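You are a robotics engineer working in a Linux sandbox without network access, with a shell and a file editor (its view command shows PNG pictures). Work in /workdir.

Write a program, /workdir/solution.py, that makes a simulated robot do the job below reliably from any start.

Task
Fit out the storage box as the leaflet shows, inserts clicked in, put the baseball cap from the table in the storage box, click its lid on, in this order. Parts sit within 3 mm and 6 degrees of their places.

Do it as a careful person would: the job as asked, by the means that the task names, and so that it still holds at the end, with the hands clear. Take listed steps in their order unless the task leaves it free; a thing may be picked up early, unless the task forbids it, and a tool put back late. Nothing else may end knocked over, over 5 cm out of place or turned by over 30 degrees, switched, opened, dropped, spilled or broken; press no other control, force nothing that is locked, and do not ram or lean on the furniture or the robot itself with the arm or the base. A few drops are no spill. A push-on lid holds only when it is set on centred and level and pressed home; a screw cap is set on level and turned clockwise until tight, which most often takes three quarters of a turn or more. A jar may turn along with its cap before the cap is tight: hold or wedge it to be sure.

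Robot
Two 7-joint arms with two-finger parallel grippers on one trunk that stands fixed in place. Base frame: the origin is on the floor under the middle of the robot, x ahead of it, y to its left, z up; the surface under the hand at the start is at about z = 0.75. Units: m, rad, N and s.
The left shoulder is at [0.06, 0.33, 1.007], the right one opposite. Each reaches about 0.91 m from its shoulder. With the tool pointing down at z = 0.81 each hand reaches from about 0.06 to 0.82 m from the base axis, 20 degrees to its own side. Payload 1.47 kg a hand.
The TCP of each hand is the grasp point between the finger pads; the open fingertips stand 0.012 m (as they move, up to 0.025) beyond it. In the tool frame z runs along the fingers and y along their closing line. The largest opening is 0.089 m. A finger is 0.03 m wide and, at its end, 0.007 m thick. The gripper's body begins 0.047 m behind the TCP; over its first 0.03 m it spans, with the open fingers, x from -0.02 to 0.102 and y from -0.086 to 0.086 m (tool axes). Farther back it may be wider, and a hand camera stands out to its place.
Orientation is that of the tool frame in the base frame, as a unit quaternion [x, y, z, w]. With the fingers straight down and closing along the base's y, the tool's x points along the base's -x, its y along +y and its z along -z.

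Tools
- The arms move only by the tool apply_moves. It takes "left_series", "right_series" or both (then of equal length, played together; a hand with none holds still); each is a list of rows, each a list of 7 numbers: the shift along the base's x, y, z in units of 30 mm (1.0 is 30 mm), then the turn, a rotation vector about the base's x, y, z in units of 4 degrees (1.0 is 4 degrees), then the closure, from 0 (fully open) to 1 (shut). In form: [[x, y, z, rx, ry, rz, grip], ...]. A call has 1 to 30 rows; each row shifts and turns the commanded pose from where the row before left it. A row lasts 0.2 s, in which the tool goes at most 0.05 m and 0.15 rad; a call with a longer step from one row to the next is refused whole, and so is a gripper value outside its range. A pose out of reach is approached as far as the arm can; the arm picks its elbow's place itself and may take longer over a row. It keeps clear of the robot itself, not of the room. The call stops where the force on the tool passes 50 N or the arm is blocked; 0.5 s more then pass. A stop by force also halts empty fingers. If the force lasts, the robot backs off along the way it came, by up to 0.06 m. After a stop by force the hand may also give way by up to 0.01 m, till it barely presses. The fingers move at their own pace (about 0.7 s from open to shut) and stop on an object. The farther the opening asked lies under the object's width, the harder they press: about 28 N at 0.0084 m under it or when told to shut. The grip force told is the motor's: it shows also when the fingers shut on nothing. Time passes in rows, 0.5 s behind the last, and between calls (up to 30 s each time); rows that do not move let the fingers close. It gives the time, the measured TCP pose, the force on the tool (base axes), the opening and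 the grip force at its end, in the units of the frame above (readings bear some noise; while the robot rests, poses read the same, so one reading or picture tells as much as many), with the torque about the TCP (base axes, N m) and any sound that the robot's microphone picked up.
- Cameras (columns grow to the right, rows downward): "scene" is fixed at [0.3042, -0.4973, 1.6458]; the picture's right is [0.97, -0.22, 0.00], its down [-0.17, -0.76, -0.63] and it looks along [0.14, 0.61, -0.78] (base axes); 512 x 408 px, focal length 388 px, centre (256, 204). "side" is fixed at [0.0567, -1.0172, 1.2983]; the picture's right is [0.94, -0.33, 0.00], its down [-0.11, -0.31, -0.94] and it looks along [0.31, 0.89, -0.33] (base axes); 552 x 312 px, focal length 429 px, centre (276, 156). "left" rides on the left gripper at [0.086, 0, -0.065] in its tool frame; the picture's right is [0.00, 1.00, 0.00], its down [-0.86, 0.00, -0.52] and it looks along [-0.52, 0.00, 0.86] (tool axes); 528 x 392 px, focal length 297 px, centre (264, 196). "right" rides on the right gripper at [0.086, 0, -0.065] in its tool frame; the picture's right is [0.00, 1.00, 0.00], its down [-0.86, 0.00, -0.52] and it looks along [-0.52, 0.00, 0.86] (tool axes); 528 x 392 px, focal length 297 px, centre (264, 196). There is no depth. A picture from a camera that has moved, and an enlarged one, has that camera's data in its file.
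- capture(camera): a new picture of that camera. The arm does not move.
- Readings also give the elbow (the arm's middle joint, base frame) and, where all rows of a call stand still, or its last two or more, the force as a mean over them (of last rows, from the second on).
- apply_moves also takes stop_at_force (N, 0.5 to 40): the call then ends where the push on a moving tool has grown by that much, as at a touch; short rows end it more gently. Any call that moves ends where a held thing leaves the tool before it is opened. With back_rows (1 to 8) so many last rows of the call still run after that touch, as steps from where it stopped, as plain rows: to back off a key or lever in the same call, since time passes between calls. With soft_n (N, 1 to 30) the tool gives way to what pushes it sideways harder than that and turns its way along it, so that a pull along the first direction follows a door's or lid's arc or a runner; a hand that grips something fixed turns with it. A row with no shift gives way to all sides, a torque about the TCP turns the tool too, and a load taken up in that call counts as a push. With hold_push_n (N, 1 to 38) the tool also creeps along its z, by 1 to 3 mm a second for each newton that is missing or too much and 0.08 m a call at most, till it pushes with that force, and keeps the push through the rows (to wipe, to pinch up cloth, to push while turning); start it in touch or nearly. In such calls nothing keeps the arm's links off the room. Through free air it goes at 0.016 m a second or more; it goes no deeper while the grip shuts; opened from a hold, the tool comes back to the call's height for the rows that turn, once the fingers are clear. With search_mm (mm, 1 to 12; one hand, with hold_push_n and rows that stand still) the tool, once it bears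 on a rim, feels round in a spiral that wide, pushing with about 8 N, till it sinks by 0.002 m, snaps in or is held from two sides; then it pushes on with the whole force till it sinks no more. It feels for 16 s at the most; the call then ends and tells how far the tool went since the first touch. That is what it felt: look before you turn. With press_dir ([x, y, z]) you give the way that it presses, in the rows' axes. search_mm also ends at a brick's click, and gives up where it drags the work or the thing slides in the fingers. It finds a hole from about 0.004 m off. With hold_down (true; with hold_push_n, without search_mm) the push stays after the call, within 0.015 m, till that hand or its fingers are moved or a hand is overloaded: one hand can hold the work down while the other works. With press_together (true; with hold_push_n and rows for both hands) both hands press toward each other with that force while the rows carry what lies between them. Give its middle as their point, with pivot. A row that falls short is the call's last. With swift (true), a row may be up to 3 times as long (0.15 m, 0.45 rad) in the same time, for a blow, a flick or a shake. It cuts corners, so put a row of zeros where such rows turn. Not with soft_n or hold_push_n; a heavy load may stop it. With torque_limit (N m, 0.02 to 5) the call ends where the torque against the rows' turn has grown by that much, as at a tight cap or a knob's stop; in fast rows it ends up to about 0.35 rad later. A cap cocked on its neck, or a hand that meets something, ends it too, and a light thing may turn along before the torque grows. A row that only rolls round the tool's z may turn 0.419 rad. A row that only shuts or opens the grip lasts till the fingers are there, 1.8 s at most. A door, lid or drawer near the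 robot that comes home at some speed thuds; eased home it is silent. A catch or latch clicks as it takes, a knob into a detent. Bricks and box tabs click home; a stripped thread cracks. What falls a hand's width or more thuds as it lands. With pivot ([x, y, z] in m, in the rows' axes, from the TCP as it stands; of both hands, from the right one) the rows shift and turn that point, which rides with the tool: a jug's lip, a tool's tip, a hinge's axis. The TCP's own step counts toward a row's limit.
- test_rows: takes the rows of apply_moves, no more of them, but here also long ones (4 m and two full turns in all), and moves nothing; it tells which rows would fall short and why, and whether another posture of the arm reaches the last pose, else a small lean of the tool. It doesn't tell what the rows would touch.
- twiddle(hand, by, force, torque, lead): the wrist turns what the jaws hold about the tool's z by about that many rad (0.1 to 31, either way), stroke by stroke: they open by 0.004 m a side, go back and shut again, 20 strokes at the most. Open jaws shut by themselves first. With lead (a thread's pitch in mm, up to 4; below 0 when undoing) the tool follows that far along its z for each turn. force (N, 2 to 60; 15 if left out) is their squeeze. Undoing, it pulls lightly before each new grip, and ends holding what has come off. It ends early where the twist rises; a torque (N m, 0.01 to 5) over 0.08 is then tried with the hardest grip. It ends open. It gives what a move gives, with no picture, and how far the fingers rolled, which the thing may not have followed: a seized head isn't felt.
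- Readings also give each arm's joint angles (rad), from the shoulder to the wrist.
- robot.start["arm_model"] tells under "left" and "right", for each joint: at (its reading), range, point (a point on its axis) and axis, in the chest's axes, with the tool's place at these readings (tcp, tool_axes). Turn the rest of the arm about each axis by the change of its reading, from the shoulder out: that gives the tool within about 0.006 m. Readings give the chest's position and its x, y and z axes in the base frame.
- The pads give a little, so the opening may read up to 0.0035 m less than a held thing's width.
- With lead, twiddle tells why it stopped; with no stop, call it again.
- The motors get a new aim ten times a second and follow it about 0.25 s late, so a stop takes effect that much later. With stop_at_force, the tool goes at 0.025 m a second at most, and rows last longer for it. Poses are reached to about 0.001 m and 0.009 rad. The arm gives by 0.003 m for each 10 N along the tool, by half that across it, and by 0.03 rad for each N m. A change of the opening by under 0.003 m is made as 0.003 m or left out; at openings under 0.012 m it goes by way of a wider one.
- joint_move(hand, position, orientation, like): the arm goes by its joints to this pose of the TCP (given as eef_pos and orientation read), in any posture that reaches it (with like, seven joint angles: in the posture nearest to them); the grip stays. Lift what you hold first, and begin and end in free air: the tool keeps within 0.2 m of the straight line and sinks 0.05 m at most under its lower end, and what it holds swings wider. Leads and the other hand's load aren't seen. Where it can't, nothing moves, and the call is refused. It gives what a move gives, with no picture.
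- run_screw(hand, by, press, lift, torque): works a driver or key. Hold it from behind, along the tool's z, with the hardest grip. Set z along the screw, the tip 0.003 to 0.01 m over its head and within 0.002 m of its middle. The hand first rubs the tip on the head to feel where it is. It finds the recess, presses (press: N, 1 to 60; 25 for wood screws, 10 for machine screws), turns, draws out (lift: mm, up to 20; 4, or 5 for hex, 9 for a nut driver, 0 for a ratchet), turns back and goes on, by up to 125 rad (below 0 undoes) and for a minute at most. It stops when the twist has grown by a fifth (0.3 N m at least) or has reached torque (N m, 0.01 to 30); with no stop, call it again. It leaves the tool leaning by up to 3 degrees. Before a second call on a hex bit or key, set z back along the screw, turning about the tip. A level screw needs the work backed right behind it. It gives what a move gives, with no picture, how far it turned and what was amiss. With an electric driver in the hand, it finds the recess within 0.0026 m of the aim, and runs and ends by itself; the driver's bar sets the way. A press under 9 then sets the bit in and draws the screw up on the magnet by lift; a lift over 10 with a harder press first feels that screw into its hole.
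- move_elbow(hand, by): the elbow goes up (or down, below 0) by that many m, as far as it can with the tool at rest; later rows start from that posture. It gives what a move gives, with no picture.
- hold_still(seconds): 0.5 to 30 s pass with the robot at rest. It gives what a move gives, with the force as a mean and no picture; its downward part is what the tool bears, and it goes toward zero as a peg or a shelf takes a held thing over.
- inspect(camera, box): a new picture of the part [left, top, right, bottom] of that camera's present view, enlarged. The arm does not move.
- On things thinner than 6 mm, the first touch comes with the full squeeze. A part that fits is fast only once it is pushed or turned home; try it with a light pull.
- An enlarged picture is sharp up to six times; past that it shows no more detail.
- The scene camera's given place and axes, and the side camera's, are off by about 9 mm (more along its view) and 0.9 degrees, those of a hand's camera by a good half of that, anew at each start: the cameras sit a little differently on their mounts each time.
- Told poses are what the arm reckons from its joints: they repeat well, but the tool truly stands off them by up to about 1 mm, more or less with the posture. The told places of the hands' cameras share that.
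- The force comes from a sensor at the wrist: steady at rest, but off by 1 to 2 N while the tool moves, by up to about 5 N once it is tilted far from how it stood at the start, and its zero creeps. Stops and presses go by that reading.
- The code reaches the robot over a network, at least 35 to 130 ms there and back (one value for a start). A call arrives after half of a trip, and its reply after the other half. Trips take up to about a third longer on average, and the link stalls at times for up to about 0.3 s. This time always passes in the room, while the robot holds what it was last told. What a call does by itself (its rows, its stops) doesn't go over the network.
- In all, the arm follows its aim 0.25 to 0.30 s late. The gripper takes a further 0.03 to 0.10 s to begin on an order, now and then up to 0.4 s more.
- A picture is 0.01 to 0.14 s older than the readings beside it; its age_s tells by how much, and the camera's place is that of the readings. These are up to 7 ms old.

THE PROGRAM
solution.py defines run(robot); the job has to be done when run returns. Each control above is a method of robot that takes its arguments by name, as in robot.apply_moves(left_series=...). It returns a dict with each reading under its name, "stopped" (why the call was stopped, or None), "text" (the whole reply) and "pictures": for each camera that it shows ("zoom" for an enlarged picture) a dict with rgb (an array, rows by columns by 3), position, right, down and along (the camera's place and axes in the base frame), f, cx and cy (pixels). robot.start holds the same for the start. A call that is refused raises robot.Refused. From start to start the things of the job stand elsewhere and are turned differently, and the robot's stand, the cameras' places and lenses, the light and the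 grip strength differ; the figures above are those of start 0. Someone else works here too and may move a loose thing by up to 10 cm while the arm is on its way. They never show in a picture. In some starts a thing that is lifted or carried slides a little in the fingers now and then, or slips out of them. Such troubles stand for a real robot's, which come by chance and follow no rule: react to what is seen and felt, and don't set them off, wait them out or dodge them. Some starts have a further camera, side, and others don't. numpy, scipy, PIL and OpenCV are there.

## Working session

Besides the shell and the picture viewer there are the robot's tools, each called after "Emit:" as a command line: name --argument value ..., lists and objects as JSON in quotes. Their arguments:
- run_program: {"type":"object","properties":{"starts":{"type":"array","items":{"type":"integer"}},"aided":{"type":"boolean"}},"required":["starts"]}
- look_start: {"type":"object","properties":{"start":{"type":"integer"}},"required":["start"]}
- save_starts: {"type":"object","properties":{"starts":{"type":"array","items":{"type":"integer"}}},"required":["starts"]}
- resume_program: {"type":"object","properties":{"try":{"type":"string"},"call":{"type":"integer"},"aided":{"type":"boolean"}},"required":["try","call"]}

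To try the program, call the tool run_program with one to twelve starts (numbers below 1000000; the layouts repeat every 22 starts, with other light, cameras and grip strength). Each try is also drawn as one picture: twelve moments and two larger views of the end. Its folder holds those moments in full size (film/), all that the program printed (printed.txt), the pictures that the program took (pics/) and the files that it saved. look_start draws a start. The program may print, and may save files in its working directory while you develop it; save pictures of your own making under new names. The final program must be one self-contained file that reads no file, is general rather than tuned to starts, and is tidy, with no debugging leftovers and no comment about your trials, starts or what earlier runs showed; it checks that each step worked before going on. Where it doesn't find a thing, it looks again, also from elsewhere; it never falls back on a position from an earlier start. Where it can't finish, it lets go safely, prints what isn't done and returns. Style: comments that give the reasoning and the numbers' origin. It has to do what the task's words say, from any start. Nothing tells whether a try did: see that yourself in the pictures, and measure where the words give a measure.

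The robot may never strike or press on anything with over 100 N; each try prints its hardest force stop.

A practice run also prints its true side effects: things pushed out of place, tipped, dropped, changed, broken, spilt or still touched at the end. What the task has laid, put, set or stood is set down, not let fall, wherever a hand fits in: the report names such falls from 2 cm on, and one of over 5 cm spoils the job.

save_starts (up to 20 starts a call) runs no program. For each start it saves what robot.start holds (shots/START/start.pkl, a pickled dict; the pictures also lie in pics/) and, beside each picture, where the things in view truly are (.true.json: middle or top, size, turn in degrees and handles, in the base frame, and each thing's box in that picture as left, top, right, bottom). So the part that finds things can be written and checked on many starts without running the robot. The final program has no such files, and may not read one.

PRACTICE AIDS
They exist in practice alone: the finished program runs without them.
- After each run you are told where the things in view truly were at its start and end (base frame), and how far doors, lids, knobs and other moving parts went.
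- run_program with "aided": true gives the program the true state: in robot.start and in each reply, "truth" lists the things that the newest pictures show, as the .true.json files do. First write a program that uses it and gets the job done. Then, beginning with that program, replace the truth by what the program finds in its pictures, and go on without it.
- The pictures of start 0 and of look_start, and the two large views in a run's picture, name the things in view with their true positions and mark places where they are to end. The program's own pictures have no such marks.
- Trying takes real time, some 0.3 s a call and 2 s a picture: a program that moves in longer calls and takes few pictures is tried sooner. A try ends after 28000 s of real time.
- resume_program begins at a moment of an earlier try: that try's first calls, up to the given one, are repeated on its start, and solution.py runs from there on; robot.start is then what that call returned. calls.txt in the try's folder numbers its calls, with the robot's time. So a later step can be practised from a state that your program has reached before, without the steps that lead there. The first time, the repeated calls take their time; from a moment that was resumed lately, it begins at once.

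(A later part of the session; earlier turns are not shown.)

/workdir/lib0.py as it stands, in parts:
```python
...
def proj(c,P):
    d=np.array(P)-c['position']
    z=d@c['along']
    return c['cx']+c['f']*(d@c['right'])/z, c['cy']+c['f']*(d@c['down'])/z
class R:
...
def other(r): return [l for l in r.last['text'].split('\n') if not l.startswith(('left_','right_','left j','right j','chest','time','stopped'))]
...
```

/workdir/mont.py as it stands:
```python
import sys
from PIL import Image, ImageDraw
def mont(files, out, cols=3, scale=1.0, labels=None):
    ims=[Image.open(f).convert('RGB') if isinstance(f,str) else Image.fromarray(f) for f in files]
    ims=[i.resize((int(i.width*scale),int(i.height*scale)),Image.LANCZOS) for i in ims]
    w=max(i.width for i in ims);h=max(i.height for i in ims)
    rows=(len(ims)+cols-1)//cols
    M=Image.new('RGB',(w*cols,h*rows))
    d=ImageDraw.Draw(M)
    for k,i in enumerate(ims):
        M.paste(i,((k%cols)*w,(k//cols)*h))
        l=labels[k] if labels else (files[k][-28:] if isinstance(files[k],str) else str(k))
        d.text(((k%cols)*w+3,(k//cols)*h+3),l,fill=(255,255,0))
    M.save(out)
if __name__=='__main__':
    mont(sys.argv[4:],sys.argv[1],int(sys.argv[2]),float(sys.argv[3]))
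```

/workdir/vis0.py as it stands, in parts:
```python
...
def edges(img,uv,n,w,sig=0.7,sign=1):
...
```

```bash
mkdir -p /workdir/src && cd /workdir && cat > src/a_base.py <<'E'
import cv2
import numpy as np
from scipy.ndimage import gaussian_filter1d, map_coordinates
from scipy.optimize import least_squares
from scipy.spatial.transform import Rotation

MM = 0.001
UP = np.array([0.0, 0.0, 1.0])
TABLE = 0.75                  # height of the table top, from the task


class Trouble(Exception):
    """A step did not work out; the message says what was seen or felt."""


# ---------------------------------------------------------------- geometry

def unit(v):
    v = np.asarray(v, float)
    return v / np.linalg.norm(v, axis=-1, keepdims=True)


def heading(degrees):
    """Level unit vector, counted from the base's x towards its y."""
    return np.array([np.cos(np.radians(degrees)), np.sin(np.radians(degrees)), 0.0])


def bearing(v):
    return np.degrees(np.arctan2(v[1], v[0]))


def wrap(degrees, period=360):
    return (degrees + period / 2) % period - period / 2


def turn(axis, degrees):
    return Rotation.from_rotvec(np.radians(degrees) * unit(axis)).as_matrix()


def angle_between(a, b):
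    return np.degrees(np.arccos(np.clip(unit(a) @ unit(b), -1, 1)))


def axes_from(z, x):
    """Rotation whose z is given and whose x lies as near to the given x as it can."""
    z = unit(z)
    x = unit(x - z * (z @ x))
    return np.c_[x, np.cross(z, x), z]


class Pose:
    """A rigid frame; calling it takes points from that frame into the outer one."""

    def __init__(self, R=None, t=(0, 0, 0)):
        self.R = np.eye(3) if R is None else np.asarray(R, float)
        self.t = np.array(t, float)

    @staticmethod
    def level(x, y, z, yaw=0.0):
        return Pose(turn(UP, yaw), (x, y, z))

    def __call__(self, points):
        return np.asarray(points, float) @ self.R.T + self.t

    def __mul__(self, other):
        return Pose(self.R @ other.R, self(other.t))

    def inverse(self):
        return Pose(self.R.T, -self.t @ self.R)

    def shifted(self, by):
        return Pose(self.R, self.t + by)

    def nudged(self, step):
        """Shifted by step[:3] and turned by the rotation vector step[3:], both in its own axes."""
        return self * Pose(Rotation.from_rotvec(step[3:]).as_matrix(), step[:3])

    @property
    def yaw(self):
        return bearing(self.R[:, 0])

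    @property
    def tilt(self):
        return angle_between(self.R[:, 2], UP)


def circle(radius, z, centre=(0, 0), count=32):
    """Points of a level circle and their outward normals."""
    normals = np.array([heading(a) for a in np.arange(count) * 360 / count])
    return normals * radius + [*centre, z], normals


def rounded_rectangle(half_x, half_y, radius, z, step=0.006):
    """Points of a level rounded rectangle and their outward normals, in order round it."""
    points, normals = [], []
    corners = np.array([[1, 1, 0], [-1, 1, 0], [-1, -1, 0], [1, -1, 0]]) * [half_x - radius, half_y - radius, 0]
    for k, corner in enumerate(corners):
        count = max(2, int(radius * np.pi / 2 / step))
        for a in 90 * (k + (np.arange(count) + 0.5) / count):
            points.append(corner + radius * heading(a))
            normals.append(heading(a))
        side = corners[(k + 1) % 4] - corner
        count = int(np.linalg.norm(side) / step)
        for share in (np.arange(count) + 0.5) / count:
            points.append(corner + share * side + radius * heading(90 * (k + 1)))
            normals.append(heading(90 * (k + 1)))
    return np.array(points) + z * UP, np.array(normals)


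# ---------------------------------------------------------------- the gripper's shape

OPEN_GAP = 0.0888


def tip_depth(gap):
    """How far the fingertips stand beyond the TCP. Each finger swings on a 55 mm link,
    which gives the 12 mm (open) to 25 mm of the robot's description."""
    return np.sqrt(0.055 ** 2 - (gap / 2 - 0.0089) ** 2) - 0.030


def finger_blocks(gap):
    """Boxes (low corner, high corner) in the tool frame round the pads and what backs them."""
    y, tip = gap / 2, tip_depth(gap)
    one = np.array([[[-0.015, y, tip - 0.040], [0.016, y + 0.007, tip - 0.004]],
                    [[-0.012, y, tip - 0.004], [0.012, y + 0.007, tip]],
                    [[-0.008, y, tip - 0.062], [0.008, y + 0.0145, tip - 0.015]],
                    [[-0.014, y, tip - 0.068], [0.014, y + 0.022, tip - 0.042]]])
    return np.r_[one, np.sort(one * [1, -1, 1], axis=1)]


def block_corners(blocks):
    pick = np.array([[i, j, k] for i in (0, 1) for j in (0, 1) for k in (0, 1)])
    return blocks[:, pick, [0, 1, 2]]


# ---------------------------------------------------------------- pictures

# The hand camera in the tool frame, from the robot's description.
MOUNT = Pose(axes_from([-0.5173, 0, 0.8558], np.array([0.0, 1, 0])), (0.0864, 0, -0.065))


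class Eye:
    """What is known of one hand camera: how it really sits and how it renders the table's colour."""

    def __init__(self):
        self.mount = MOUNT
        self.offset = np.zeros(3)      # told camera places less those that the told TCP gives
        self.white = np.zeros(2)


class View:
    """One picture, with the camera's place and the channels that edges are looked for in."""

    def __init__(self, picture, eye, gap):
        u, _, v = np.linalg.svd(np.c_[picture["right"], picture["down"], picture["along"]])
        self.tool = Pose(u @ v, picture["position"] - eye.offset) * MOUNT.inverse()
        self.camera = self.tool * eye.mount
        self.focal = picture["f"]
        self.centre = np.array([picture["cx"], picture["cy"]]) - 0.5
        self.rgb = picture["rgb"].astype(np.float32)
        self.grey = self.rgb.mean(axis=2)
        # Log ratios to green hardly change with shade; the table's own are taken as white.
        # The 4 counts keep the grain of dark pixels from passing for colour.
        log = np.log(cv2.GaussianBlur(self.rgb, (0, 0), 0.6) + 4)
        self.red = log[..., 0] - log[..., 1] - np.float32(eye.white[0])
        self.blue = log[..., 2] - log[..., 1] - np.float32(eye.white[1])
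        hidden = np.zeros(self.grey.shape, np.uint8)
        for corners in block_corners(finger_blocks(gap)):
            outline = cv2.convexHull(np.round(self.project(self.tool(corners))).astype(np.int32))
            cv2.fillConvexPoly(hidden, outline, 1)
        self.free = 1 - cv2.dilate(hidden, np.ones((5, 5), np.uint8)).astype(np.float32)

    def project(self, points):
        local = (points - self.camera.t) @ self.camera.R
        return self.focal * local[..., :2] / np.maximum(local[..., 2:], 0.005) + self.centre

    def ray(self, pixels):
        plane = (np.asarray(pixels, float) - self.centre) / self.focal
        return np.concatenate([plane, np.ones_like(plane[..., :1])], -1) @ self.camera.R.T

    def at_height(self, pixels, z):
        ray = self.ray(pixels)
        return self.camera.t + ray * (z - self.camera.t[2]) / ray[..., 2:]

    def pixel_size(self, point):
        return (point - self.camera.t) @ self.camera.R[:, 2] / self.focal

    @staticmethod
    def sample(channel, pixels):
        return map_coordinates(channel, [pixels[..., 1], pixels[..., 0]], order=1)

    def shows(self, points):
        """Which points lie in the picture and not behind a finger."""
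        return self.sample(self.free, self.project(points)) > 0.99

    def colour_mask(self, red, blue):
        """Pixels whose two colour ratios lie in the given ranges."""
        inside = (red[0] < self.red) & (self.red < red[1]) & (blue[0] < self.blue) & (self.blue < blue[1])
        return inside * self.free


class Map:
    """A view redrawn as seen from straight above, true to scale at one height. Rows run along y."""

    def __init__(self, view, z, cell, reach=0.6):
        height, width = view.grey.shape
        rays = view.ray([[0, 0], [width, 0], [0, height], [width, height]])
        rays[:, 2] = np.minimum(rays[:, 2], -0.05)
        foot = view.camera.t[:2]
        spread = np.clip(rays[:, :2] * (z - view.camera.t[2]) / rays[:, 2:], -reach, reach)
        self.origin, self.cell, self.z = foot + spread.min(axis=0), cell, z
        columns, rows = (np.ptp(spread, axis=0) / cell).astype(int)
        pixels = view.project(self.point(*np.meshgrid(np.arange(columns), np.arange(rows))))
        self.pixels = np.clip(pixels, -9, 9999).astype(np.float32)
        self.free = self.of(view.free) > 0.99

    def point(self, column, row):
        return np.stack([self.origin[0] + column * self.cell, self.origin[1] + row * self.cell,
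                         np.full(np.shape(row), self.z)], -1)

    def of(self, channel):
        return cv2.remap(channel.astype(np.float32), self.pixels, None, cv2.INTER_LINEAR)

    def disc_mean(self, image, outer, inner=0.0):
        """Mean of a map over a disc, or over the band between two radii, round each cell."""
        span = np.arange(-int(outer / self.cell), int(outer / self.cell) + 1) * self.cell
        radius = np.hypot(*np.meshgrid(span, span))
        kernel = ((radius <= outer) & (radius >= inner)).astype(np.float32)
        return cv2.filter2D(image.astype(np.float32), -1, kernel / kernel.sum(), borderType=cv2.BORDER_CONSTANT)

    def peaks(self, score, least, apart, most=12):
        """Places of the highest scores over the least one, no nearer to each other than given."""
        score, found = np.array(score, np.float32), []
        while len(found) < most:
            _, best, _, cell = cv2.minMaxLoc(score)
            if best < least:
                break
            found.append(self.point(*cell))
            cv2.circle(score, cell, int(apart / self.cell), least - 1, -1)
        return found


# ---------------------------------------------------------------- fitting outlines

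def find_edges(channel, pixels, normals, reach, kind):
    """Look along each normal for the strongest feature, to a fraction of a pixel.
    kind: 'fall' or 'rise' for a step going outward, 'bright' or 'dark' for a thin line.
    Gives the offsets and the features' strengths (0 where there is none in reach)."""
    steps = np.arange(-reach - 3, reach + 3.01, 0.25)
    line = pixels[:, None] + steps[:, None] * normals[:, None]
    along = normals[:, None, ::-1] * [-1, 1]
    profile = sum(View.sample(channel, line + k * along) for k in (-2, -1, 0, 1, 2)) / 5
    if kind in ("fall", "rise"):
        response = gaussian_filter1d(profile, 3.0, axis=1, order=1) * (4 if kind == "rise" else -4)
    else:
        response = gaussian_filter1d(profile, 3.6, axis=1, order=2, truncate=6) * (16 if kind == "dark" else -16)
    best = response[:, 12:-12].argmax(axis=1) + 12
    before, top, after = (response[np.arange(len(best)), best + k] for k in (-1, 0, 1))
    fraction = np.clip(0.5 * (before - after) / np.minimum(before - 2 * top + after, -1e-9), -1, 1)
    return steps[best] + 0.25 * fraction, top * (top >= before) * (top >= after)


class Contour:
    """Model points with outward normals, and the feature that a picture has there."""

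    def __init__(self, points, normals, channel, kind, least, tangents=None):
        self.points, self.normals, self.channel, self.kind, self.least = points, normals, channel, kind, least
        self.tangents = np.cross(UP, normals) if tangents is None else tangents

    def match(self, view, pose, reach):
        """Model points, pixels found for them, normals in the picture, and how many were in view."""
        pixels = view.project(pose(self.points))
        along = view.project(pose(self.points + 1e-4 * self.tangents)) - pixels
        outward = view.project(pose(self.points + 1e-4 * self.normals)) - pixels
        normals = unit(along[:, ::-1] * [1, -1] + 1e-12)
        normals *= np.where((normals * outward).sum(axis=1) < 0, -1, 1)[:, None]
        offsets, strengths = find_edges(self.channel, pixels, normals, reach, self.kind)
        found = pixels + offsets[:, None] * normals
        seen = np.all([view.sample(view.free, pixels + k * normals) > 0.99 for k in (-3, 3)], axis=0)
        good = seen & (strengths > self.least)
        good &= np.all([view.sample(view.free, found + k * normals) > 0.99 for k in (-2, 2)], axis=0)
        return self.points[good], found[good], normals[good], seen.sum()


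def silhouette(view, pose, vertices, channel, least, count=48):
    """The outline of a convex solid in this view, as a contour where the channel falls outward."""
    pixels = view.project(pose(vertices))
    order = cv2.convexHull(pixels.astype(np.float32), returnPoints=False)[:, 0]
    loop = vertices[np.r_[order, order[0]]]
    run = np.r_[0, np.cumsum(np.linalg.norm(np.diff(pixels[np.r_[order, order[0]]], axis=0), axis=1))]
    marks = (np.arange(count) + 0.5) * run[-1] / count
    points = np.stack([np.interp(marks, run, loop[:, k]) for k in range(3)], axis=1)
    tangents = unit(np.diff(loop, axis=0)[np.searchsorted(run, marks) - 1])
    return Contour(points, unit(points - vertices.mean(axis=0)), channel, "fall", least, tangents)


def fit_pose(views, guess, contours, leeway, reaches):
    """Move a guessed pose till the model's contours lie on the pictures' edges.
    contours(view, pose) gives the model; leeway tells how far the guess may be off along and about
    its own axes (m, degrees; 0 holds that one); reaches are the search widths in pixels, coarse to fine.
    Gives the pose, the share of visible points that agree within a pixel, and their number."""
    leeway = np.array(leeway, float) * np.repeat([1, np.pi / 180], 3)
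    loose = leeway > 0
    spread = np.zeros(loose.sum())

    def posed(x):
        step = np.zeros(6)
        step[loose] = x * leeway[loose]
        return guess.nudged(step)

    def misses(x):
        pose = posed(x)
        return np.concatenate([((view.project(pose(points)) - found) * normals).sum(axis=1)
                               for view, points, found, normals, _ in matches])

    for reach in reaches:
        pose = posed(spread)
        matches = [(view, *contour.match(view, pose, reach)) for view in views for contour in contours(view, pose)]
        # Reweighted Gauss-Newton steps: stray edges count less and less, and the guess holds what is not seen.
        scale = max(0.4, reach / 4)
        for _ in range(6):
            miss = misses(spread)
            slope = np.stack([(misses(spread + 1e-3 * e) - miss) / 1e-3 for e in np.eye(len(spread))], axis=1)
            weighted = slope.T / (1 + (miss / scale) ** 2) / scale ** 2
            spread -= np.linalg.solve(weighted @ slope + np.eye(len(spread)), weighted @ miss + spread)
    agreeing = int((np.abs(misses(spread)) < 1).sum())
    return posed(spread), agreeing / max(1, sum(match[-1] for match in matches)), agreeing


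# Straight stretches of an open finger's outline as the hand camera sees it: both ends (mm, tool frame)
# and the number of points taken on each. They were measured against a camera of known place.
FINGER_OUTLINE = [((15.62, 51.39, 6), (15.62, 51.40, -4), 12), ((14.66, 47, 10.99), (14.66, 49.5, 10.99), 5),
                  ((10, 44.53, 11.21), (-11, 44.53, 11.21), 18), ((-14.48, 44.26, 7), (-14.48, 44.29, -22), 24),
                  ((7.54, 58.38, -4), (7.54, 58.40, -24), 18)]


def calibrate(eye, pictures):
    """Find how the camera really sits from the open fingers, which stand at a known place in every
    picture: black against the mean of the changing backgrounds. Tells whether that worked."""
    points = np.concatenate([np.linspace(a, b, n) for a, b, n in FINGER_OUTLINE]) * MM
    tangents = np.concatenate([np.tile(unit(np.subtract(b, a)), (n, 1)) for a, b, n in FINGER_OUTLINE])
    normals = unit(points - [0.008, 0.047, -0.005])
    points, tangents, normals = (np.r_[v, v * [1, -1, 1]] for v in (points, tangents, normals))
    view = View(dict(pictures[0], rgb=np.mean([p["rgb"] for p in pictures], axis=0)), Eye(), OPEN_GAP)
    view.free[:] = 1
    view.camera = Pose()
    # First a grid over the mount's shift, scored by the step in brightness across the outline.
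    soft = np.log(cv2.GaussianBlur(view.grey, (0, 0), 1.5) + 10)
    grid = np.stack(np.meshgrid(np.arange(-14, 15), np.arange(-14, 15), np.arange(-20, 21, 2)), -1).reshape(-1, 3) * MM
    tool = MOUNT.inverse()
    along = view.project(tool(points + 1e-4 * tangents)) - view.project(tool(points))
    across = unit(along[:, ::-1] * [1, -1])
    across *= np.sign((across * (view.project(tool(points + 1e-4 * normals)) - view.project(tool(points)))).sum(1))[:, None]
    pixels = view.project(tool(points[::3]) + grid[:, None])
    inner, outer = (view.sample(soft, pixels + k * across[::3]) for k in (-3, 3))
    best = grid[(np.clip(outer - inner, -1, 1) * (inner > 0)).sum(axis=1).argmax()]
    outline = Contour(points, normals, view.grey, "rise", 4, tangents)
    tool, share, _ = fit_pose([view], tool.shifted(best), lambda *_: [outline], [0.005] * 3 + [1] * 3, (5, 3, 2, 2))
    eye.mount = tool.inverse()
    return share > 0.6


def balance(eye, picture):
    """Take the table's colour as white. It is the commonest nearly grey colour in a view from above."""
    eye.white = np.zeros(2)
    view = View(picture, eye, OPEN_GAP)
    colours = np.stack([cv2.blur(c, (5, 5))[(view.free > 0) & (view.grey > 45)] for c in (view.red, view.blue)], 1)
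    white = np.array([0.03, 0.07])         # the lilac table under neutral light
    for radius in (0.15, 0.08, 0.05):
        near = colours[np.linalg.norm(colours - white, axis=1) < radius]
        white = np.median(near, axis=0) if len(near) else white
    eye.white = white
E
cat > off.py <<'E'
import pickle,glob,time
for f in sorted(glob.glob('/workdir/src/[ab]_*.py')): exec(compile(open(f).read(),f,'exec'))
from mont import mont
np.set_printoptions(precision=2,suppress=True,linewidth=170)
S=(0,1,2,3,4,5,6,7,9,10,14)
_c={}
def load(s,run='011'):
    if (s,run) in _c: return _c[s,run]
    D=pickle.load(open(f'/workdir/runs/{run}_start{s}/log.pkl','rb'));E={}
    for h in('left','right'):
        e=E[h]=Eye();ps=[c for c in D['log'] if c['cam']==h and c['f']<400 and c['last'][h+'_finger_gap']>.088]
        if not ps: continue
        e.ok=calibrate(e,ps[:3]);balance(e,ps[0])
    for c in D['log']: c['v']=View(c,E[c['cam']],c['last'][c['cam']+'_finger_gap'])
    D['E']=E;_c[s,run]=D
    return D
def truth(c,name): return [t for t in c['read']['truth'] if t['name']==name and 'centre' in t]
def draw(v,pts,k=2,col=(255,255,0),im=None):
    im=cv2.resize(v.rgb,None,fx=k,fy=k,interpolation=cv2.INTER_CUBIC).clip(0,255).astype('u1') if im is None else im
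    for u in v.project(pts): cv2.circle(im,tuple(np.round((u+.5)*k-.5).astype(int).tolist()),1,col,-1)
    return im
E
cat > t1.py <<'E'
from off import *
xb=np.load('ba.npy')[:50].reshape(5,10)[:,:6]
for i,s in enumerate((11,12,13,15,19)):
    t=time.time();D=load(s,'007');m=MOUNT.inverse()*D['E']['left'].mount
    x=np.r_[m.t,Rotation.from_matrix(m.R).as_rotvec()];e=x-xb[i]
    print(s,D['E']['left'].ok,x[:3]*1000,np.degrees(x[3:]),'d',e[:3]*1000,np.degrees(e[3:]),(e[:3]+np.cross(e[3:],[0,0.01,0.16]))*1000,time.time()-t)
for s in S:
    D=load(s)
    for h,e in D['E'].items():
        m=MOUNT.inverse()*e.mount;c=[c for c in D['log'] if c['cam']==h]
        print(s,h,e.ok,m.t*1000,np.degrees(Rotation.from_matrix(m.R).as_rotvec()),e.white,(View(D['start']['pictures'][h],Eye(),.08).tool.t-D['start'][h+'_eef_pos'])*1000,(c[-1]['v'].tool.t-c[-1]['last'][h+'_eef_pos'])*1000)
E
python3 t1.py
```

```text
11 True [-0.6  -3.89  1.73] [ 0.12 -0.03  0.45] d [ 0.27 -0.03 -0.09] [ 0.09 -0.    0.04] [ 0.25 -0.27 -0.08] 0.37055253982543945
12 True [3.62 0.16 1.  ] [ 0.3   0.43 -0.18] d [ 0.38  0.21 -0.06] [ 0.13 -0.09  0.22] [ 0.09 -0.15 -0.03] 0.3648059368133545
13 True [-3.28  1.7  -6.74] [ 0.14 -0.19  0.06] d [0.24 0.55 0.26] [ 0.18 -0.02  0.14] [0.16 0.06 0.29] 0.3648502826690674
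15 True [  0.58   6.56 -11.56] [0.2  0.28 0.39] d [ 0.46 -2.2   0.13] [-0.05 -0.04  0.45] [ 0.28 -2.07  0.13] 0.37084436416625977
19 True [ 3.17 -0.15 -6.74] [ 0.17 -0.13 -0.28] d [ 0.1   0.21 -0.5 ] [ 0.07 -0.02  0.03] [ 0.04  0.02 -0.49] 0.3933441638946533
0 left True [3.46 4.42 0.09] [-0.18  0.53 -0.02] [0.05 0.07] [0.66 0.73 0.12] [1.03 0.71 0.39]
0 right True [ 0.3  -4.16 -4.85] [ 0.22 -0.17  0.09] [-0.03  0.12] [-0.23 -0.72 -0.37] [-0.67 -0.6  -0.23]
1 left True [-5.02 -5.09 -3.18] [-0.22  0.22  0.4 ] [-0.   0.1] [ 0.82 -1.19  0.33] [ 0.92 -0.78  0.02]
1 right True [0.91 5.58 1.63] [ 0.11 -0.38  0.16] [-0.03  0.11] [-0.7   0.51 -0.36] [-0.85  0.48 -0.4 ]
2 left True [-0.03 -1.52  5.45] [-0.02  1.03 -0.12] [ 0.03 -0.01] [1.2  0.46 0.23] [ 1.34  0.75 -0.08]
2 right True [-0.72 -6.4  -7.4 ] [ 0.    0.46 -0.34] [0.03 0.04] [-0.4  -0.93 -0.4 ] [-0.88 -0.53 -0.45]
3 left True [-3.92 -3.05  8.01] [0.31 0.18 0.09] [0.04 0.05] [ 1.   -0.63 -0.3 ] [ 1.05 -0.53  0.17]
3 right True [0.05 0.33 3.72] [0.21 0.02 0.66] [0.02 0.05] [-0.58  0.28 -0.26] [-0.38 -0.09 -0.56]
4 left True [-3.27 -2.38  7.75] [-0.14  0.77  0.5 ] [0.08 0.06] [-0.21 -1.16  0.38] [-0.11 -1.12 -0.09]
4 right True [1.81 6.37 1.28] [ 0.05 -0.19 -0.33] [0.07 0.07] [-0.96  0.66 -1.04] [ 1.22  0.95 -0.72]
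5 left True [ 2.06 -3.54 -3.47] [-0.24  0.37 -0.33] [0.04 0.08] [ 0.74 -0.97  0.02] [ 0.63 -0.84 -0.1 ]
5 right True [-3.61  0.5  -4.17] [0.29 0.06 0.18] [0.03 0.1 ] [-0.61  0.41 -0.51] [-0.69  0.54 -0.55]
6 left True [ 0.09 -2.78 -2.01] [-0.23  0.07 -0.07] [0.08 0.03] [ 1.32  0.13 -0.03] [1.19 0.64 0.21]
6 right True [-2.77  4.13 -0.49] [ 0.16 -0.29 -0.09] [0.1  0.03] [-0.69 -0.53 -0.39] [-0.75 -0.24 -0.31]
7 left True [  6.98  -6.65 -11.64] [ 0.33 -0.38  0.24] [0.01 0.06] [-0.69  0.81  0.11] [-0.83  0.6   0.12]
7 right True [-1.14  2.38 -3.32] [ 0.5  -0.04 -0.06] [0.05 0.05] [ 0.77 -0.46 -0.44] [ 0.74 -0.6  -0.62]
9 left True [-2.86 -7.36 -3.86] [-0.45 -0.08  0.38] [-0.03  0.12] [0.96 0.16 0.21] [0.66 0.12 0.07]
9 right True [-2.02  1.33 -5.64] [-0.36 -0.26  0.6 ] [0.02 0.1 ] [-0.48 -0.1  -0.4 ] [-0.52 -0.36 -0.32]
10 left True [-1.54  1.27 -8.06] [-0.68 -0.09  0.34] [0.02 0.11] [-0.34  1.24  0.38] [-0.25  1.23  0.03]
10 right True [ 2.45 -4.56  4.88] [ 0.62 -0.02 -0.16] [-0.   0.1] [ 0.33 -0.56 -0.16] [ 0.36 -0.54 -0.77]
14 left True [0.61 0.38 2.06] [-0.04 -0.35  0.53] [0.01 0.13] [0.42 1.4  0.16] [0.64 1.28 0.06]
14 right True [-4.27  3.55 -9.68] [ 0.63 -0.23 -0.13] [0.  0.1] [-0.01 -0.49 -0.61] [-0.28 -0.86 -0.51]
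```

```bash
cd /workdir && cat > t1.py <<'E'
from off import *
D=load(15,'007');e=D['E']['left']
ps=D['log'][:3]
v=View(dict(ps[0],rgb=np.mean([p['rgb'] for p in ps],0)),e,OPEN_GAP)
points = np.concatenate([np.linspace(a, b, n) for a, b, n in FINGER_OUTLINE]) * MM
P=np.r_[points,points*[1,-1,1]]
a=draw(v,v.tool(P),3)[650:]
v.rgb=v.rgb*(0.5+0.5*v.free[...,None])*1.5
b=draw(v,v.tool(P),3)[650:]
mont([a,b],'v/a.png',1,1)
E
python3 t1.py
```

```text
(no output)
```

View /workdir/v/a.png

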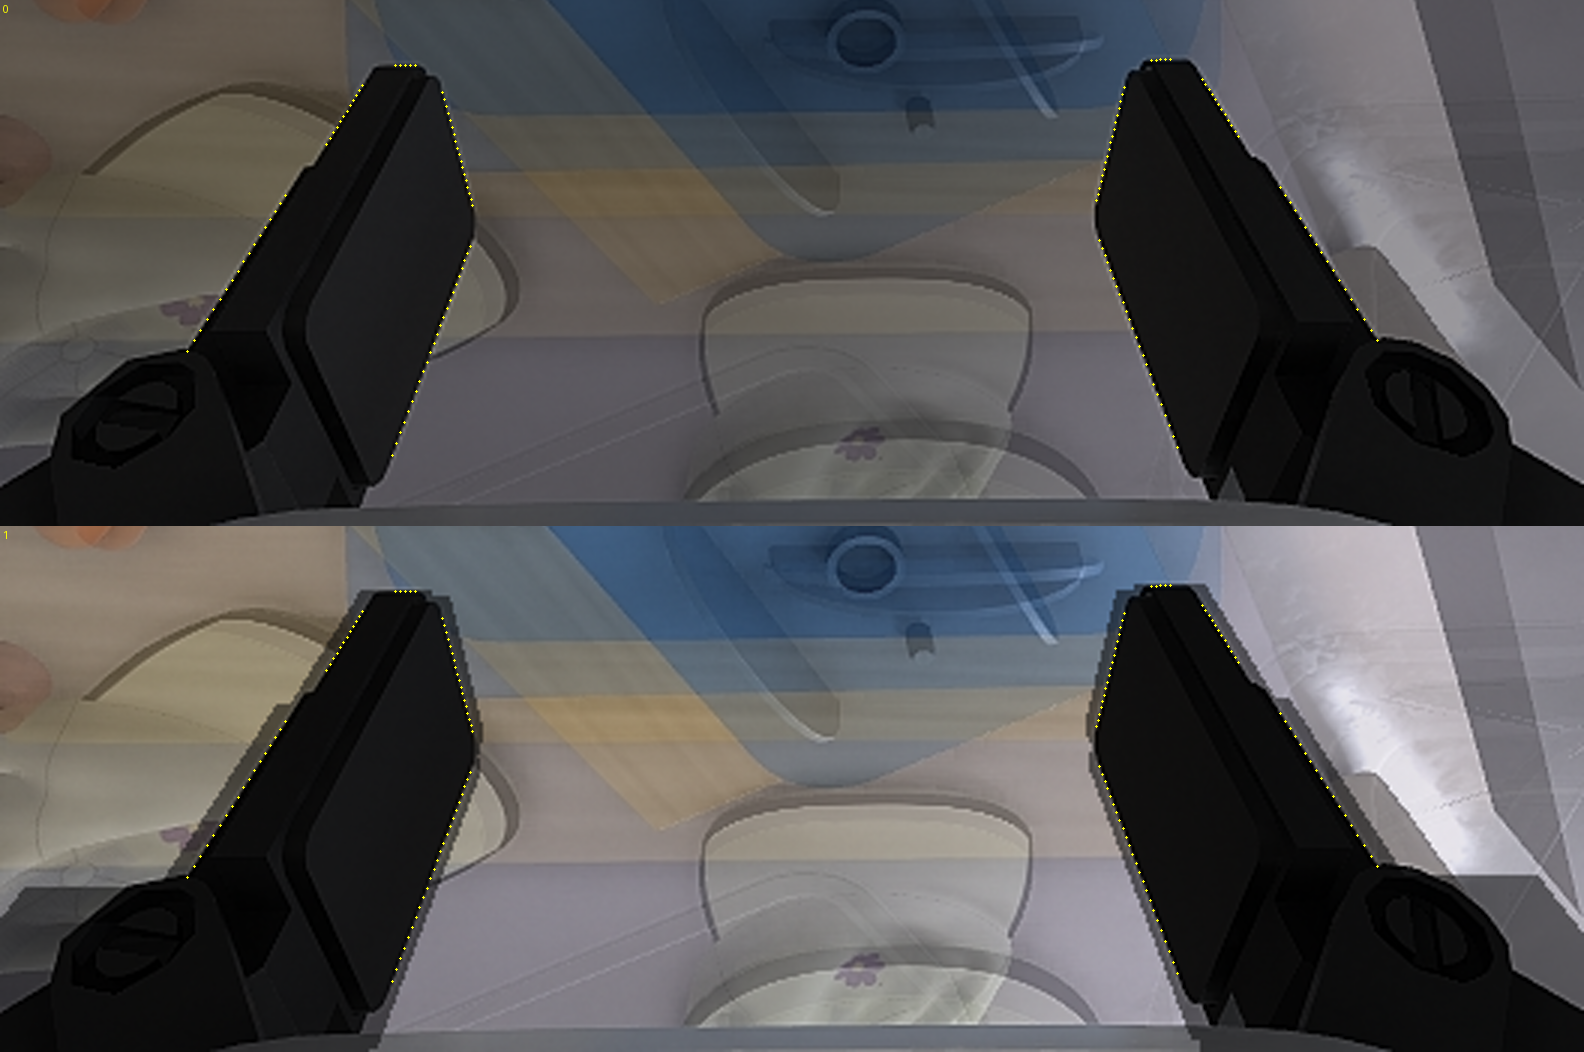

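```bash
cd /workdir && python3 - <<'E'
import re
s=open('src/a_base.py').read()
s=s.replace('''        self.offset = np.zeros(3)      # told camera places less those that the told TCP gives
''','').replace('picture["position"] - eye.offset','picture["position"]')
open('src/a_base.py','w').write(s)
E
cat > t2.py <<'E'
from off import *
# average top-down templates of the box and the lid, and profiles across their outlines
for tag,name,a,b,zs in (('box','storage box',.112,.179,(.7527,.85)),('lid','box lid',.1165,.1835,(.752,.765))):
    ims=[]
    for z in zs:
        acc=[]
        for s in S:
            D=load(s);c=[c for c in D['log'] if c['tag']==tag][0];t=truth(c,name)[0];v=c['v']
            P=Pose.level(*t['centre'][:2],z,t['yaw'])
            X,Y=np.meshgrid(np.arange(-.135,.135,.0005),np.arange(.2,-.2,-.0005))
            g=np.log(v.grey+10);g=cv2.GaussianBlur(g,(0,0),.7)-cv2.GaussianBlur(g,(0,0),3)
            acc.append(v.sample(g*v.free,v.project(P(np.dstack([X,Y,0*X])))))
        m=np.mean(np.clip(acc,-.04,.04),0);ims.append(np.dstack([np.clip(128+m*5000,0,255).astype('u1')]*3))
    mont(ims+[np.dstack([np.clip(128+acc[2]*5000,0,255).astype('u1')]*3)],f'v/{tag}.png',3,1)
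mont(['v/box.png','v/lid.png'],'v/a.png',1,1)
E
python3 t2.py
```

```text
(no output)
```

View /workdir/v/a.png

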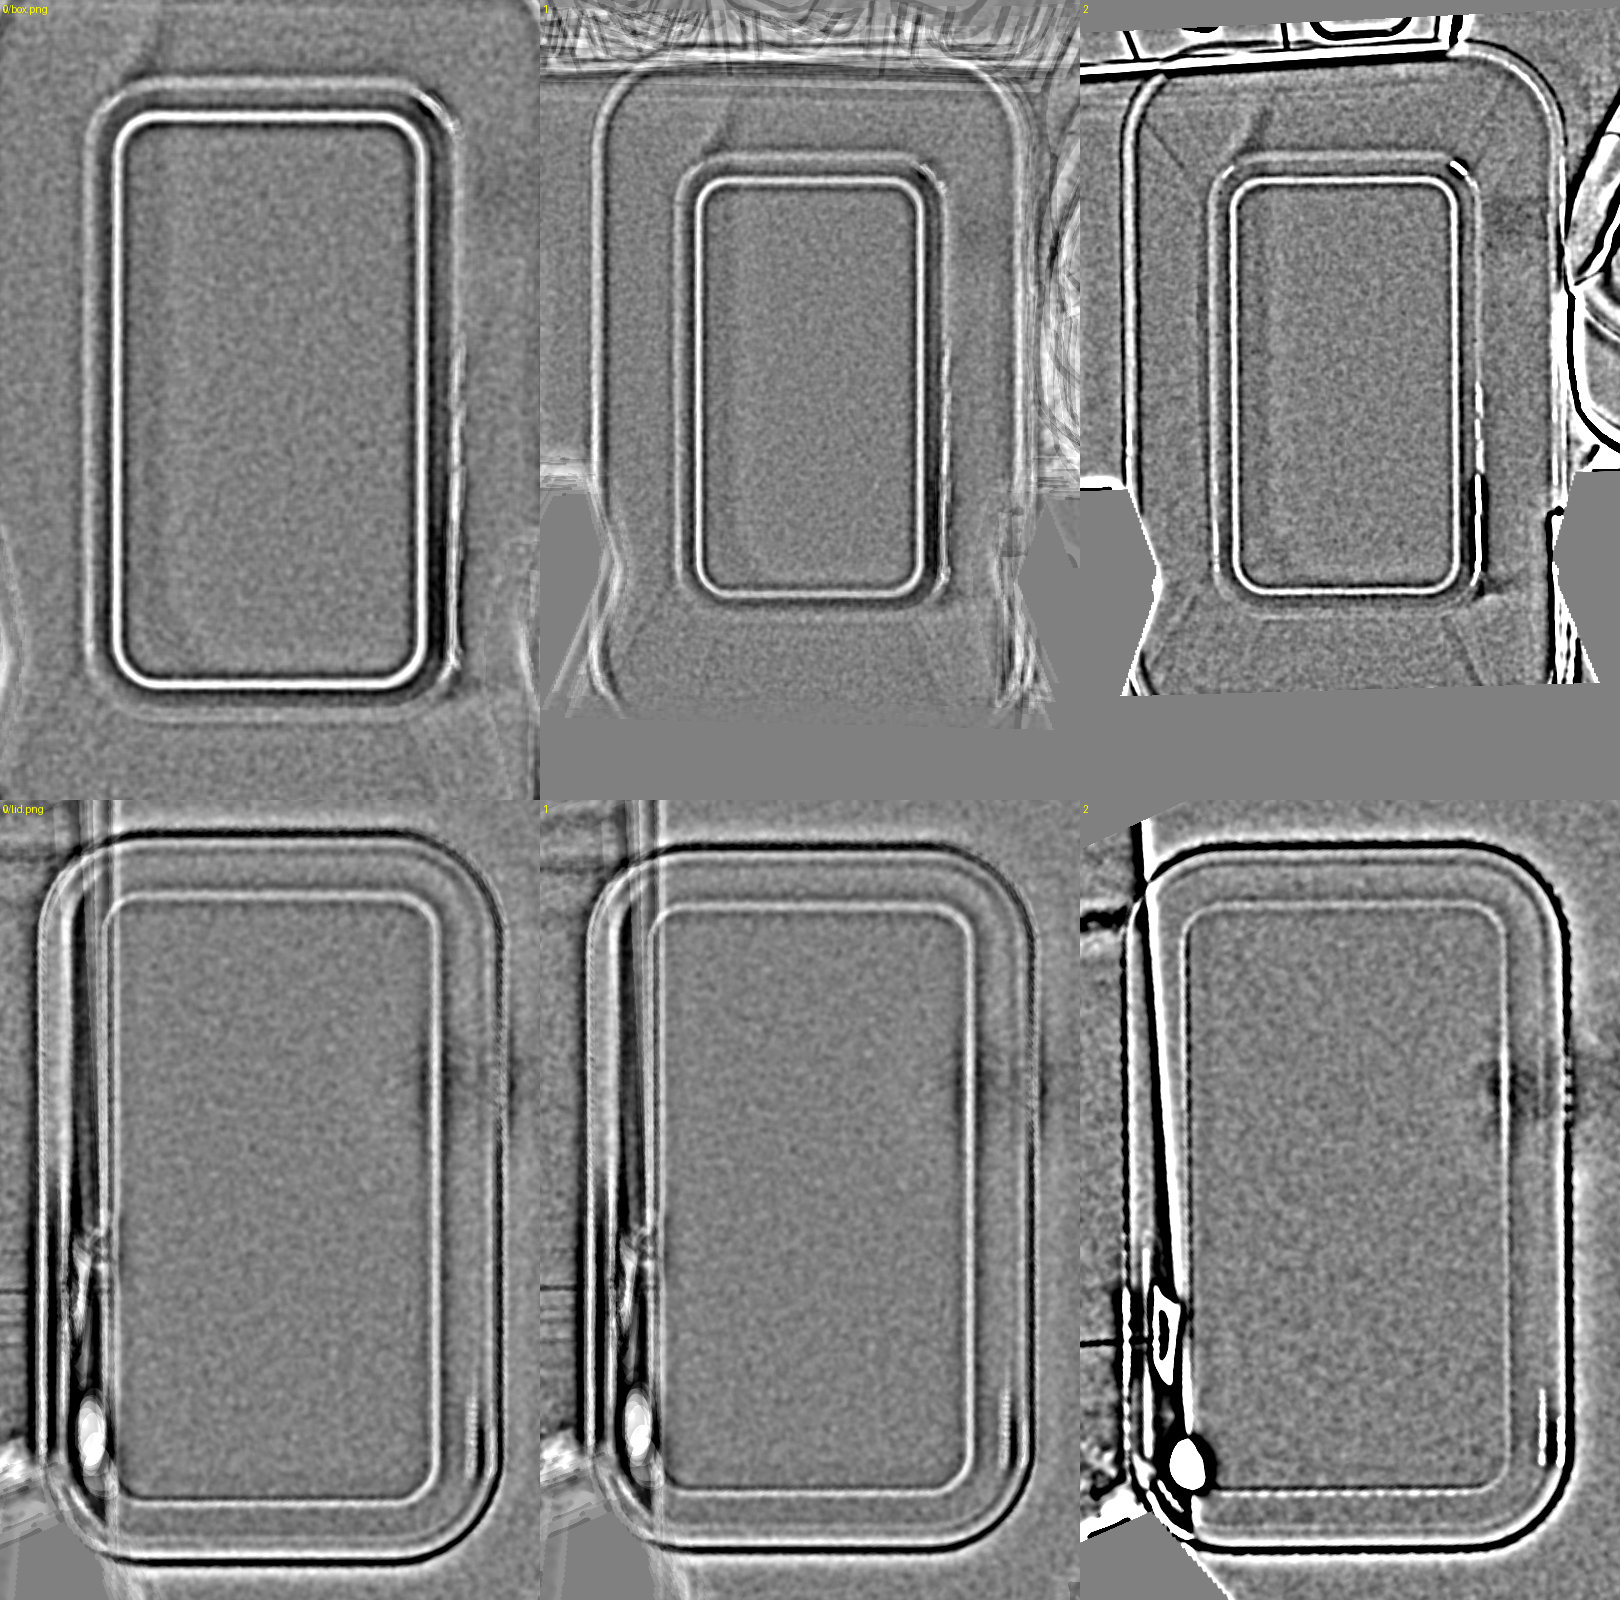

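```bash
cd /workdir && cat > t3.py <<'E'
from off import *
import sys
def rr(a,b,r,z,n=(20,32,6)):
    P=[];N=[]
    for k,(sx,sy) in enumerate(((1,1),(-1,1),(-1,-1),(1,-1))):
        t=(k+(np.arange(n[2])+.5)/n[2])*np.pi/2
        d=np.c_[np.cos(t),np.sin(t)];P.append(d*r+[sx*(a-r),sy*(b-r)]);N.append(d)
    for s in(1,-1):
        u=np.linspace(-1,1,n[1]);P.append(np.c_[0*u+s*a,u*(b-r)]);N.append(np.c_[0*u+s,0*u])
        u=np.linspace(-1,1,n[0]);P.append(np.c_[u*(a-r),0*u+s*b]);N.append(np.c_[0*u,0*u+s])
    P=np.concatenate(P);N=np.concatenate(N)
    return np.c_[P,0*P[:,0]+z],np.c_[N,0*P[:,0]]
for name,tags,G,kinds in (('storage box',('B','box','survey'),[[.076,.142,.02,.002],[.106,.173,.05,.099]],('bright','bright')),('box lid',('L','lid','lid2','survey'),[[.077,.147,.02,.014],[.116,.183,.05,.0]],('bright','dark'))):
    sets=[]
    for run,SS in(('007',(11,12,13,19)),('011',S)):
        for s in SS:
            D=load(s,run);V=[c for c in D['log'] if c['tag'] in tags and c['cam']=='left' and c['f']<400]
            t=[t for c in V for t in truth(c,name)][0];sets.append(([c['v'] for c in V],[*t['centre'][:2],t['yaw']*.001]))
    x=np.r_[np.ravel(G),np.ravel([p for _,p in sets])];x0=x.copy()
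    pose=lambda x,i:Pose.level(x[8+3*i],x[9+3*i],TABLE,x[10+3*i]*1000)
    for w in(4,3,2,2):
        obs=[];st=[[],[]]
        for i,(V,_) in enumerate(sets):
            for v in V:
                g=np.log(v.grey+10)
                for j in(0,1):
                    P,N=rr(*x[4*j:4*j+4]);p,f,n,seen=Contour(P,N,g,kinds[j],0.002).match(v,pose(x,i),w)
                    if len(p): 
                        obs.append((i,j,v,np.abs(p[:,None]-P).sum(2).argmin(1),f,n))
                        st[j].append(np.median(find_edges(g,f,n,1,kinds[j])[1]))
        def res(x):
            M=[rr(*x[:4])[0],rr(*x[4:8])[0]];ps=[pose(x,i) for i in range(len(sets))]
            return np.concatenate([((v.project(ps[i](M[j][k]))-f)*n).sum(1) for i,j,v,k,f,n in obs])
        s=least_squares(res,x,loss='cauchy',f_scale=.4,x_scale=.001,max_nfev=8);x=s.x
        print(name,np.median(abs(s.fun)),x[:8]*1000)
    print([np.percentile(q,[5,50,95])*100 for q in st],[np.median(abs(np.concatenate([((v.project(pose(x,i)(rr(*x[4*j:4*j+4])[0][k]))-f)*n).sum(1) for i,j,v,k,f,n in obs if j==J]))) for J in(0,1)])
    print((x-x0)[8:].reshape(-1,3).T*1000)
E
python3 t3.py
```

```text
storage box 0.37475675215766324 [ 76.58 142.7   21.83   1.22 107.17 174.37  46.72  96.74]
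storage box 0.3345350661229812 [ 76.58 142.73  21.71   1.21 107.15 174.3   45.57  96.77]
storage box 0.317011583720725 [ 76.58 142.73  21.68   1.2  107.16 174.36  45.59  96.59]
storage box 0.31564684861097725 [ 76.58 142.73  21.68   1.2  107.17 174.38  45.57  96.54]
[array([ 1.9 ,  6.24, 11.17]), array([1.56, 2.94, 4.46])] [np.float64(0.24385207275308696), np.float64(0.4785647585199733)]
[[-1.45 -0.39 -0.95  0.15  0.59  0.17  1.09  1.25 -0.41 -0.18 -0.54 -0.6  -1.45 -0.66 -1.54]
 [ 1.49  1.78  0.65  0.81  2.48 -1.15  3.45 -0.32 -0.57  0.76  1.2   1.31  0.77  1.35  2.58]
 [-0.24 -0.17 -0.19 -0.2   0.52 -0.22  0.38 -0.14 -0.37 -0.13  0.3  -0.05 -0.22 -0.52 -0.26]]
box lid 0.47904257729160027 [ 79.57 147.82  20.08  12.47 113.89 180.53  52.92   4.54]
box lid 0.4040376494724954 [ 80.15 147.94  20.36  12.38 114.57 180.22  53.59   5.37]
box lid 0.35327190718406765 [ 80.33 148.03  20.56  12.17 114.86 180.21  53.6    5.42]
box lid 0.3493525288990935 [ 80.38 148.06  20.62  12.09 114.99 180.22  53.59   5.4 ]
[array([1.12, 4.33, 9.19]), array([ 3.07,  6.65, 10.85])] [np.float64(0.3277839709706698), np.float64(0.3790341547788294)]
[[-0.44  0.55  0.23  0.57  0.11  1.7   1.19  1.94 -0.24  0.7   1.25 -0.29  0.75  0.24 -0.08]
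 [ 1.38  1.55  0.62  0.96  3.1  -1.18  2.85  0.13 -0.13  0.49  0.34  1.03 -0.87  1.99  2.17]
 [-0.09 -0.09 -0.06 -0.11  0.59 -0.11  0.51 -0.1  -0.22  0.06  0.49  0.04 -0.18 -0.24 -0.11]]
```

```bash
cd /workdir && cat > src/b_find.py <<'E'


# ---------------------------------------------------------------- the things (sizes as measured in pictures)

BOARD = 0.008                 # thickness of the wooden board that the parts are laid out on

# The crown support, from the middle of its underside; its y points to the end with the ribs.
PLATE = 0.002
SUPPORT_SIZE = (0.0879, 0.154, 0.0365)              # half width, half length, corner radius
SOCKETS = [(0, -0.036), (0, 0.050)]
SOCKET_TOP = 0.0114
RING_PEGS = [(0, 0.008), (0, 0.092)]
REST_SEAT = (0, -0.098)                             # midway between its two pegs
RIB_X, RIB_SPAN, RIB_TOP = 0.045, (-0.008, 0.110), 0.042
SUPPORT_OUTLINE = rounded_rectangle(*SUPPORT_SIZE, PLATE)
SOCKET_MOUTHS = [np.concatenate(v) for v in zip(*(circle(0.01046, SOCKET_TOP, c, 24) for c in SOCKETS))]

# The box and the lid are clear. What shows of them are thin lines, where the plastic bends.
BOX_FLOOR, BOX_RIM = 0.003, 0.100
BOX_LINES = [(rounded_rectangle(0.0766, 0.1427, 0.0217, 0.0012), "bright"),
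             (rounded_rectangle(0.1072, 0.1744, 0.0456, 0.0965), "bright")]
LID_SIZE, LID_TOP = (0.1165, 0.1835, 0.055), 0.015
LID_LINES = [(rounded_rectangle(0.0804, 0.1481, 0.0206, 0.0121), "bright"),
             (rounded_rectangle(0.1150, 0.1802, 0.0536, 0.0054), "dark")]

# Colours, as ranges of the log ratios red/green and blue/green less the table's.
BLUE = ((-0.9, -0.14), (0.07, 0.7))
CEDAR = ((0.36, 0.8), (-0.58, -0.15))
ORANGE = ((0.42, 1.1), (-1.6, -0.62))


def support_contours(view, pose, sockets=True):
    points, normals = SUPPORT_OUTLINE
    # Where the plate's edge faces the camera, its lower rim is the outline.
    facing = ((pose.inverse()(view.camera.t) - points) * normals).sum(axis=1) > 0
    blueness = (view.rgb[..., 2] - view.rgb[..., 0]) / (view.rgb.sum(axis=2) + 30)
    contours = [Contour(points - np.outer(facing, PLATE * UP), normals, blueness, "fall", 0.012)]
    if sockets:
        contours.append(Contour(*SOCKET_MOUTHS, view.grey, "rise", 1.5))
    return contours
E
cat > t4.py <<'E'
from off import *
xb=np.load('ba.npy')[:50].reshape(5,10)[:,:6]
for i,s in enumerate((11,12,13,15,19)):
    D=load(s,'007');V=[c for c in D['log'] if c['tag']=='S'];t=truth(V[0],'crown support')[0]
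    g=Pose.level(*t['centre'][:2],.758,t['yaw'])
    for nm,m in(('fing',D['E']['left'].mount),('ba',MOUNT.nudged(xb[i]))):
        e=Eye();e.mount=m;vs=[View(c,e,.0888) for c in V]
        p,sh,n=fit_pose(vs,g,support_contours,[.01,.01,.01,2,2,2],(10,5,2,2))
        print(s,nm,(p.t-g.t)*1000,round(p.tilt,2),round(sh,2),n)
    for k in range(0,10,3):
        e=Eye();calibrate(e,V[k:k+1]);m=MOUNT.inverse()*e.mount;print('    ',m.t*1000,np.degrees(Rotation.from_matrix(m.R).as_rotvec()),V[k]['last']['left_finger_gap'])
E
python3 t4.py
```

```text
11 fing [ 1.   -1.   -0.74] 0.26 0.95 2020
11 ba [ 1.   -0.89 -0.28] 0.36 0.95 2012
     [-0.63 -3.82  1.71] [ 0.15 -0.02  0.45] 0.0888
     [-0.72 -3.8   1.73] [0.17 0.04 0.45] 0.0888
     [-4.13 -6.23 -2.59] [-0.4   0.62  0.78] 0.0888
     [-0.69 -3.78  1.71] [0.19 0.01 0.44] 0.0888
12 fing [ 1.53  0.52 -1.18] 0.17 0.99 2081
12 ba [ 1.45  0.55 -0.71] 0.11 0.97 2044
     [3.61 0.23 0.98] [ 0.33  0.43 -0.18] 0.0888
     [ 10.48  -2.01 -10.34] [ 0.2  -0.03 -0.26] 0.0888
     [ 1.33 -5.57 -1.29] [-1.91  1.1   1.19] 0.0888
     [3.53 0.24 1.02] [ 0.34  0.49 -0.15] 0.0888
13 fing [-0.3  -1.35 -1.63] 0.14 0.97 2024
13 ba [-0.33 -1.29 -1.07] 0.14 0.97 2022
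     [-3.28  1.71 -6.76] [ 0.13 -0.19  0.04] 0.0887
     [-2.68  3.27 -9.26] [ 0.95 -0.01  0.49] 0.0887
     [ -6.92  -1.58 -10.69] [-0.77  0.62  0.8 ] 0.0887
     [-3.1   1.67 -6.69] [ 0.13 -0.24  0.13] 0.0887
15 fing [-0.88  1.1  -3.14] 0.06 0.66 1353
15 ba [-0.79  0.74 -0.62] 0.27 0.96 1942
     [  0.61   6.53 -11.56] [0.18 0.28 0.39] 0.0888
     [  4.44   3.28 -15.83] [-0.75 -0.63 -0.33] 0.0888
     [ -2.6    4.88 -18.7 ] [-0.15  0.47  0.92] 0.0888
     [  0.29   6.74 -11.6 ] [0.31 0.37 0.38] 0.0888
19 fing [ 0.86 -1.09 -0.47] 0.06 0.98 2042
19 ba [ 0.89 -1.01 -0.57] 0.11 0.96 2001
     [ 3.19 -0.15 -6.73] [ 0.17 -0.14 -0.27] 0.0888
     [ 2.94  0.01 -6.8 ] [ 0.26 -0.02 -0.29] 0.0888
     [ 3.03 -0.23 -6.68] [ 0.12 -0.08 -0.3 ] 0.0888
     [ 3.16 -0.2  -6.71] [ 0.15 -0.12 -0.28] 0.0888
```

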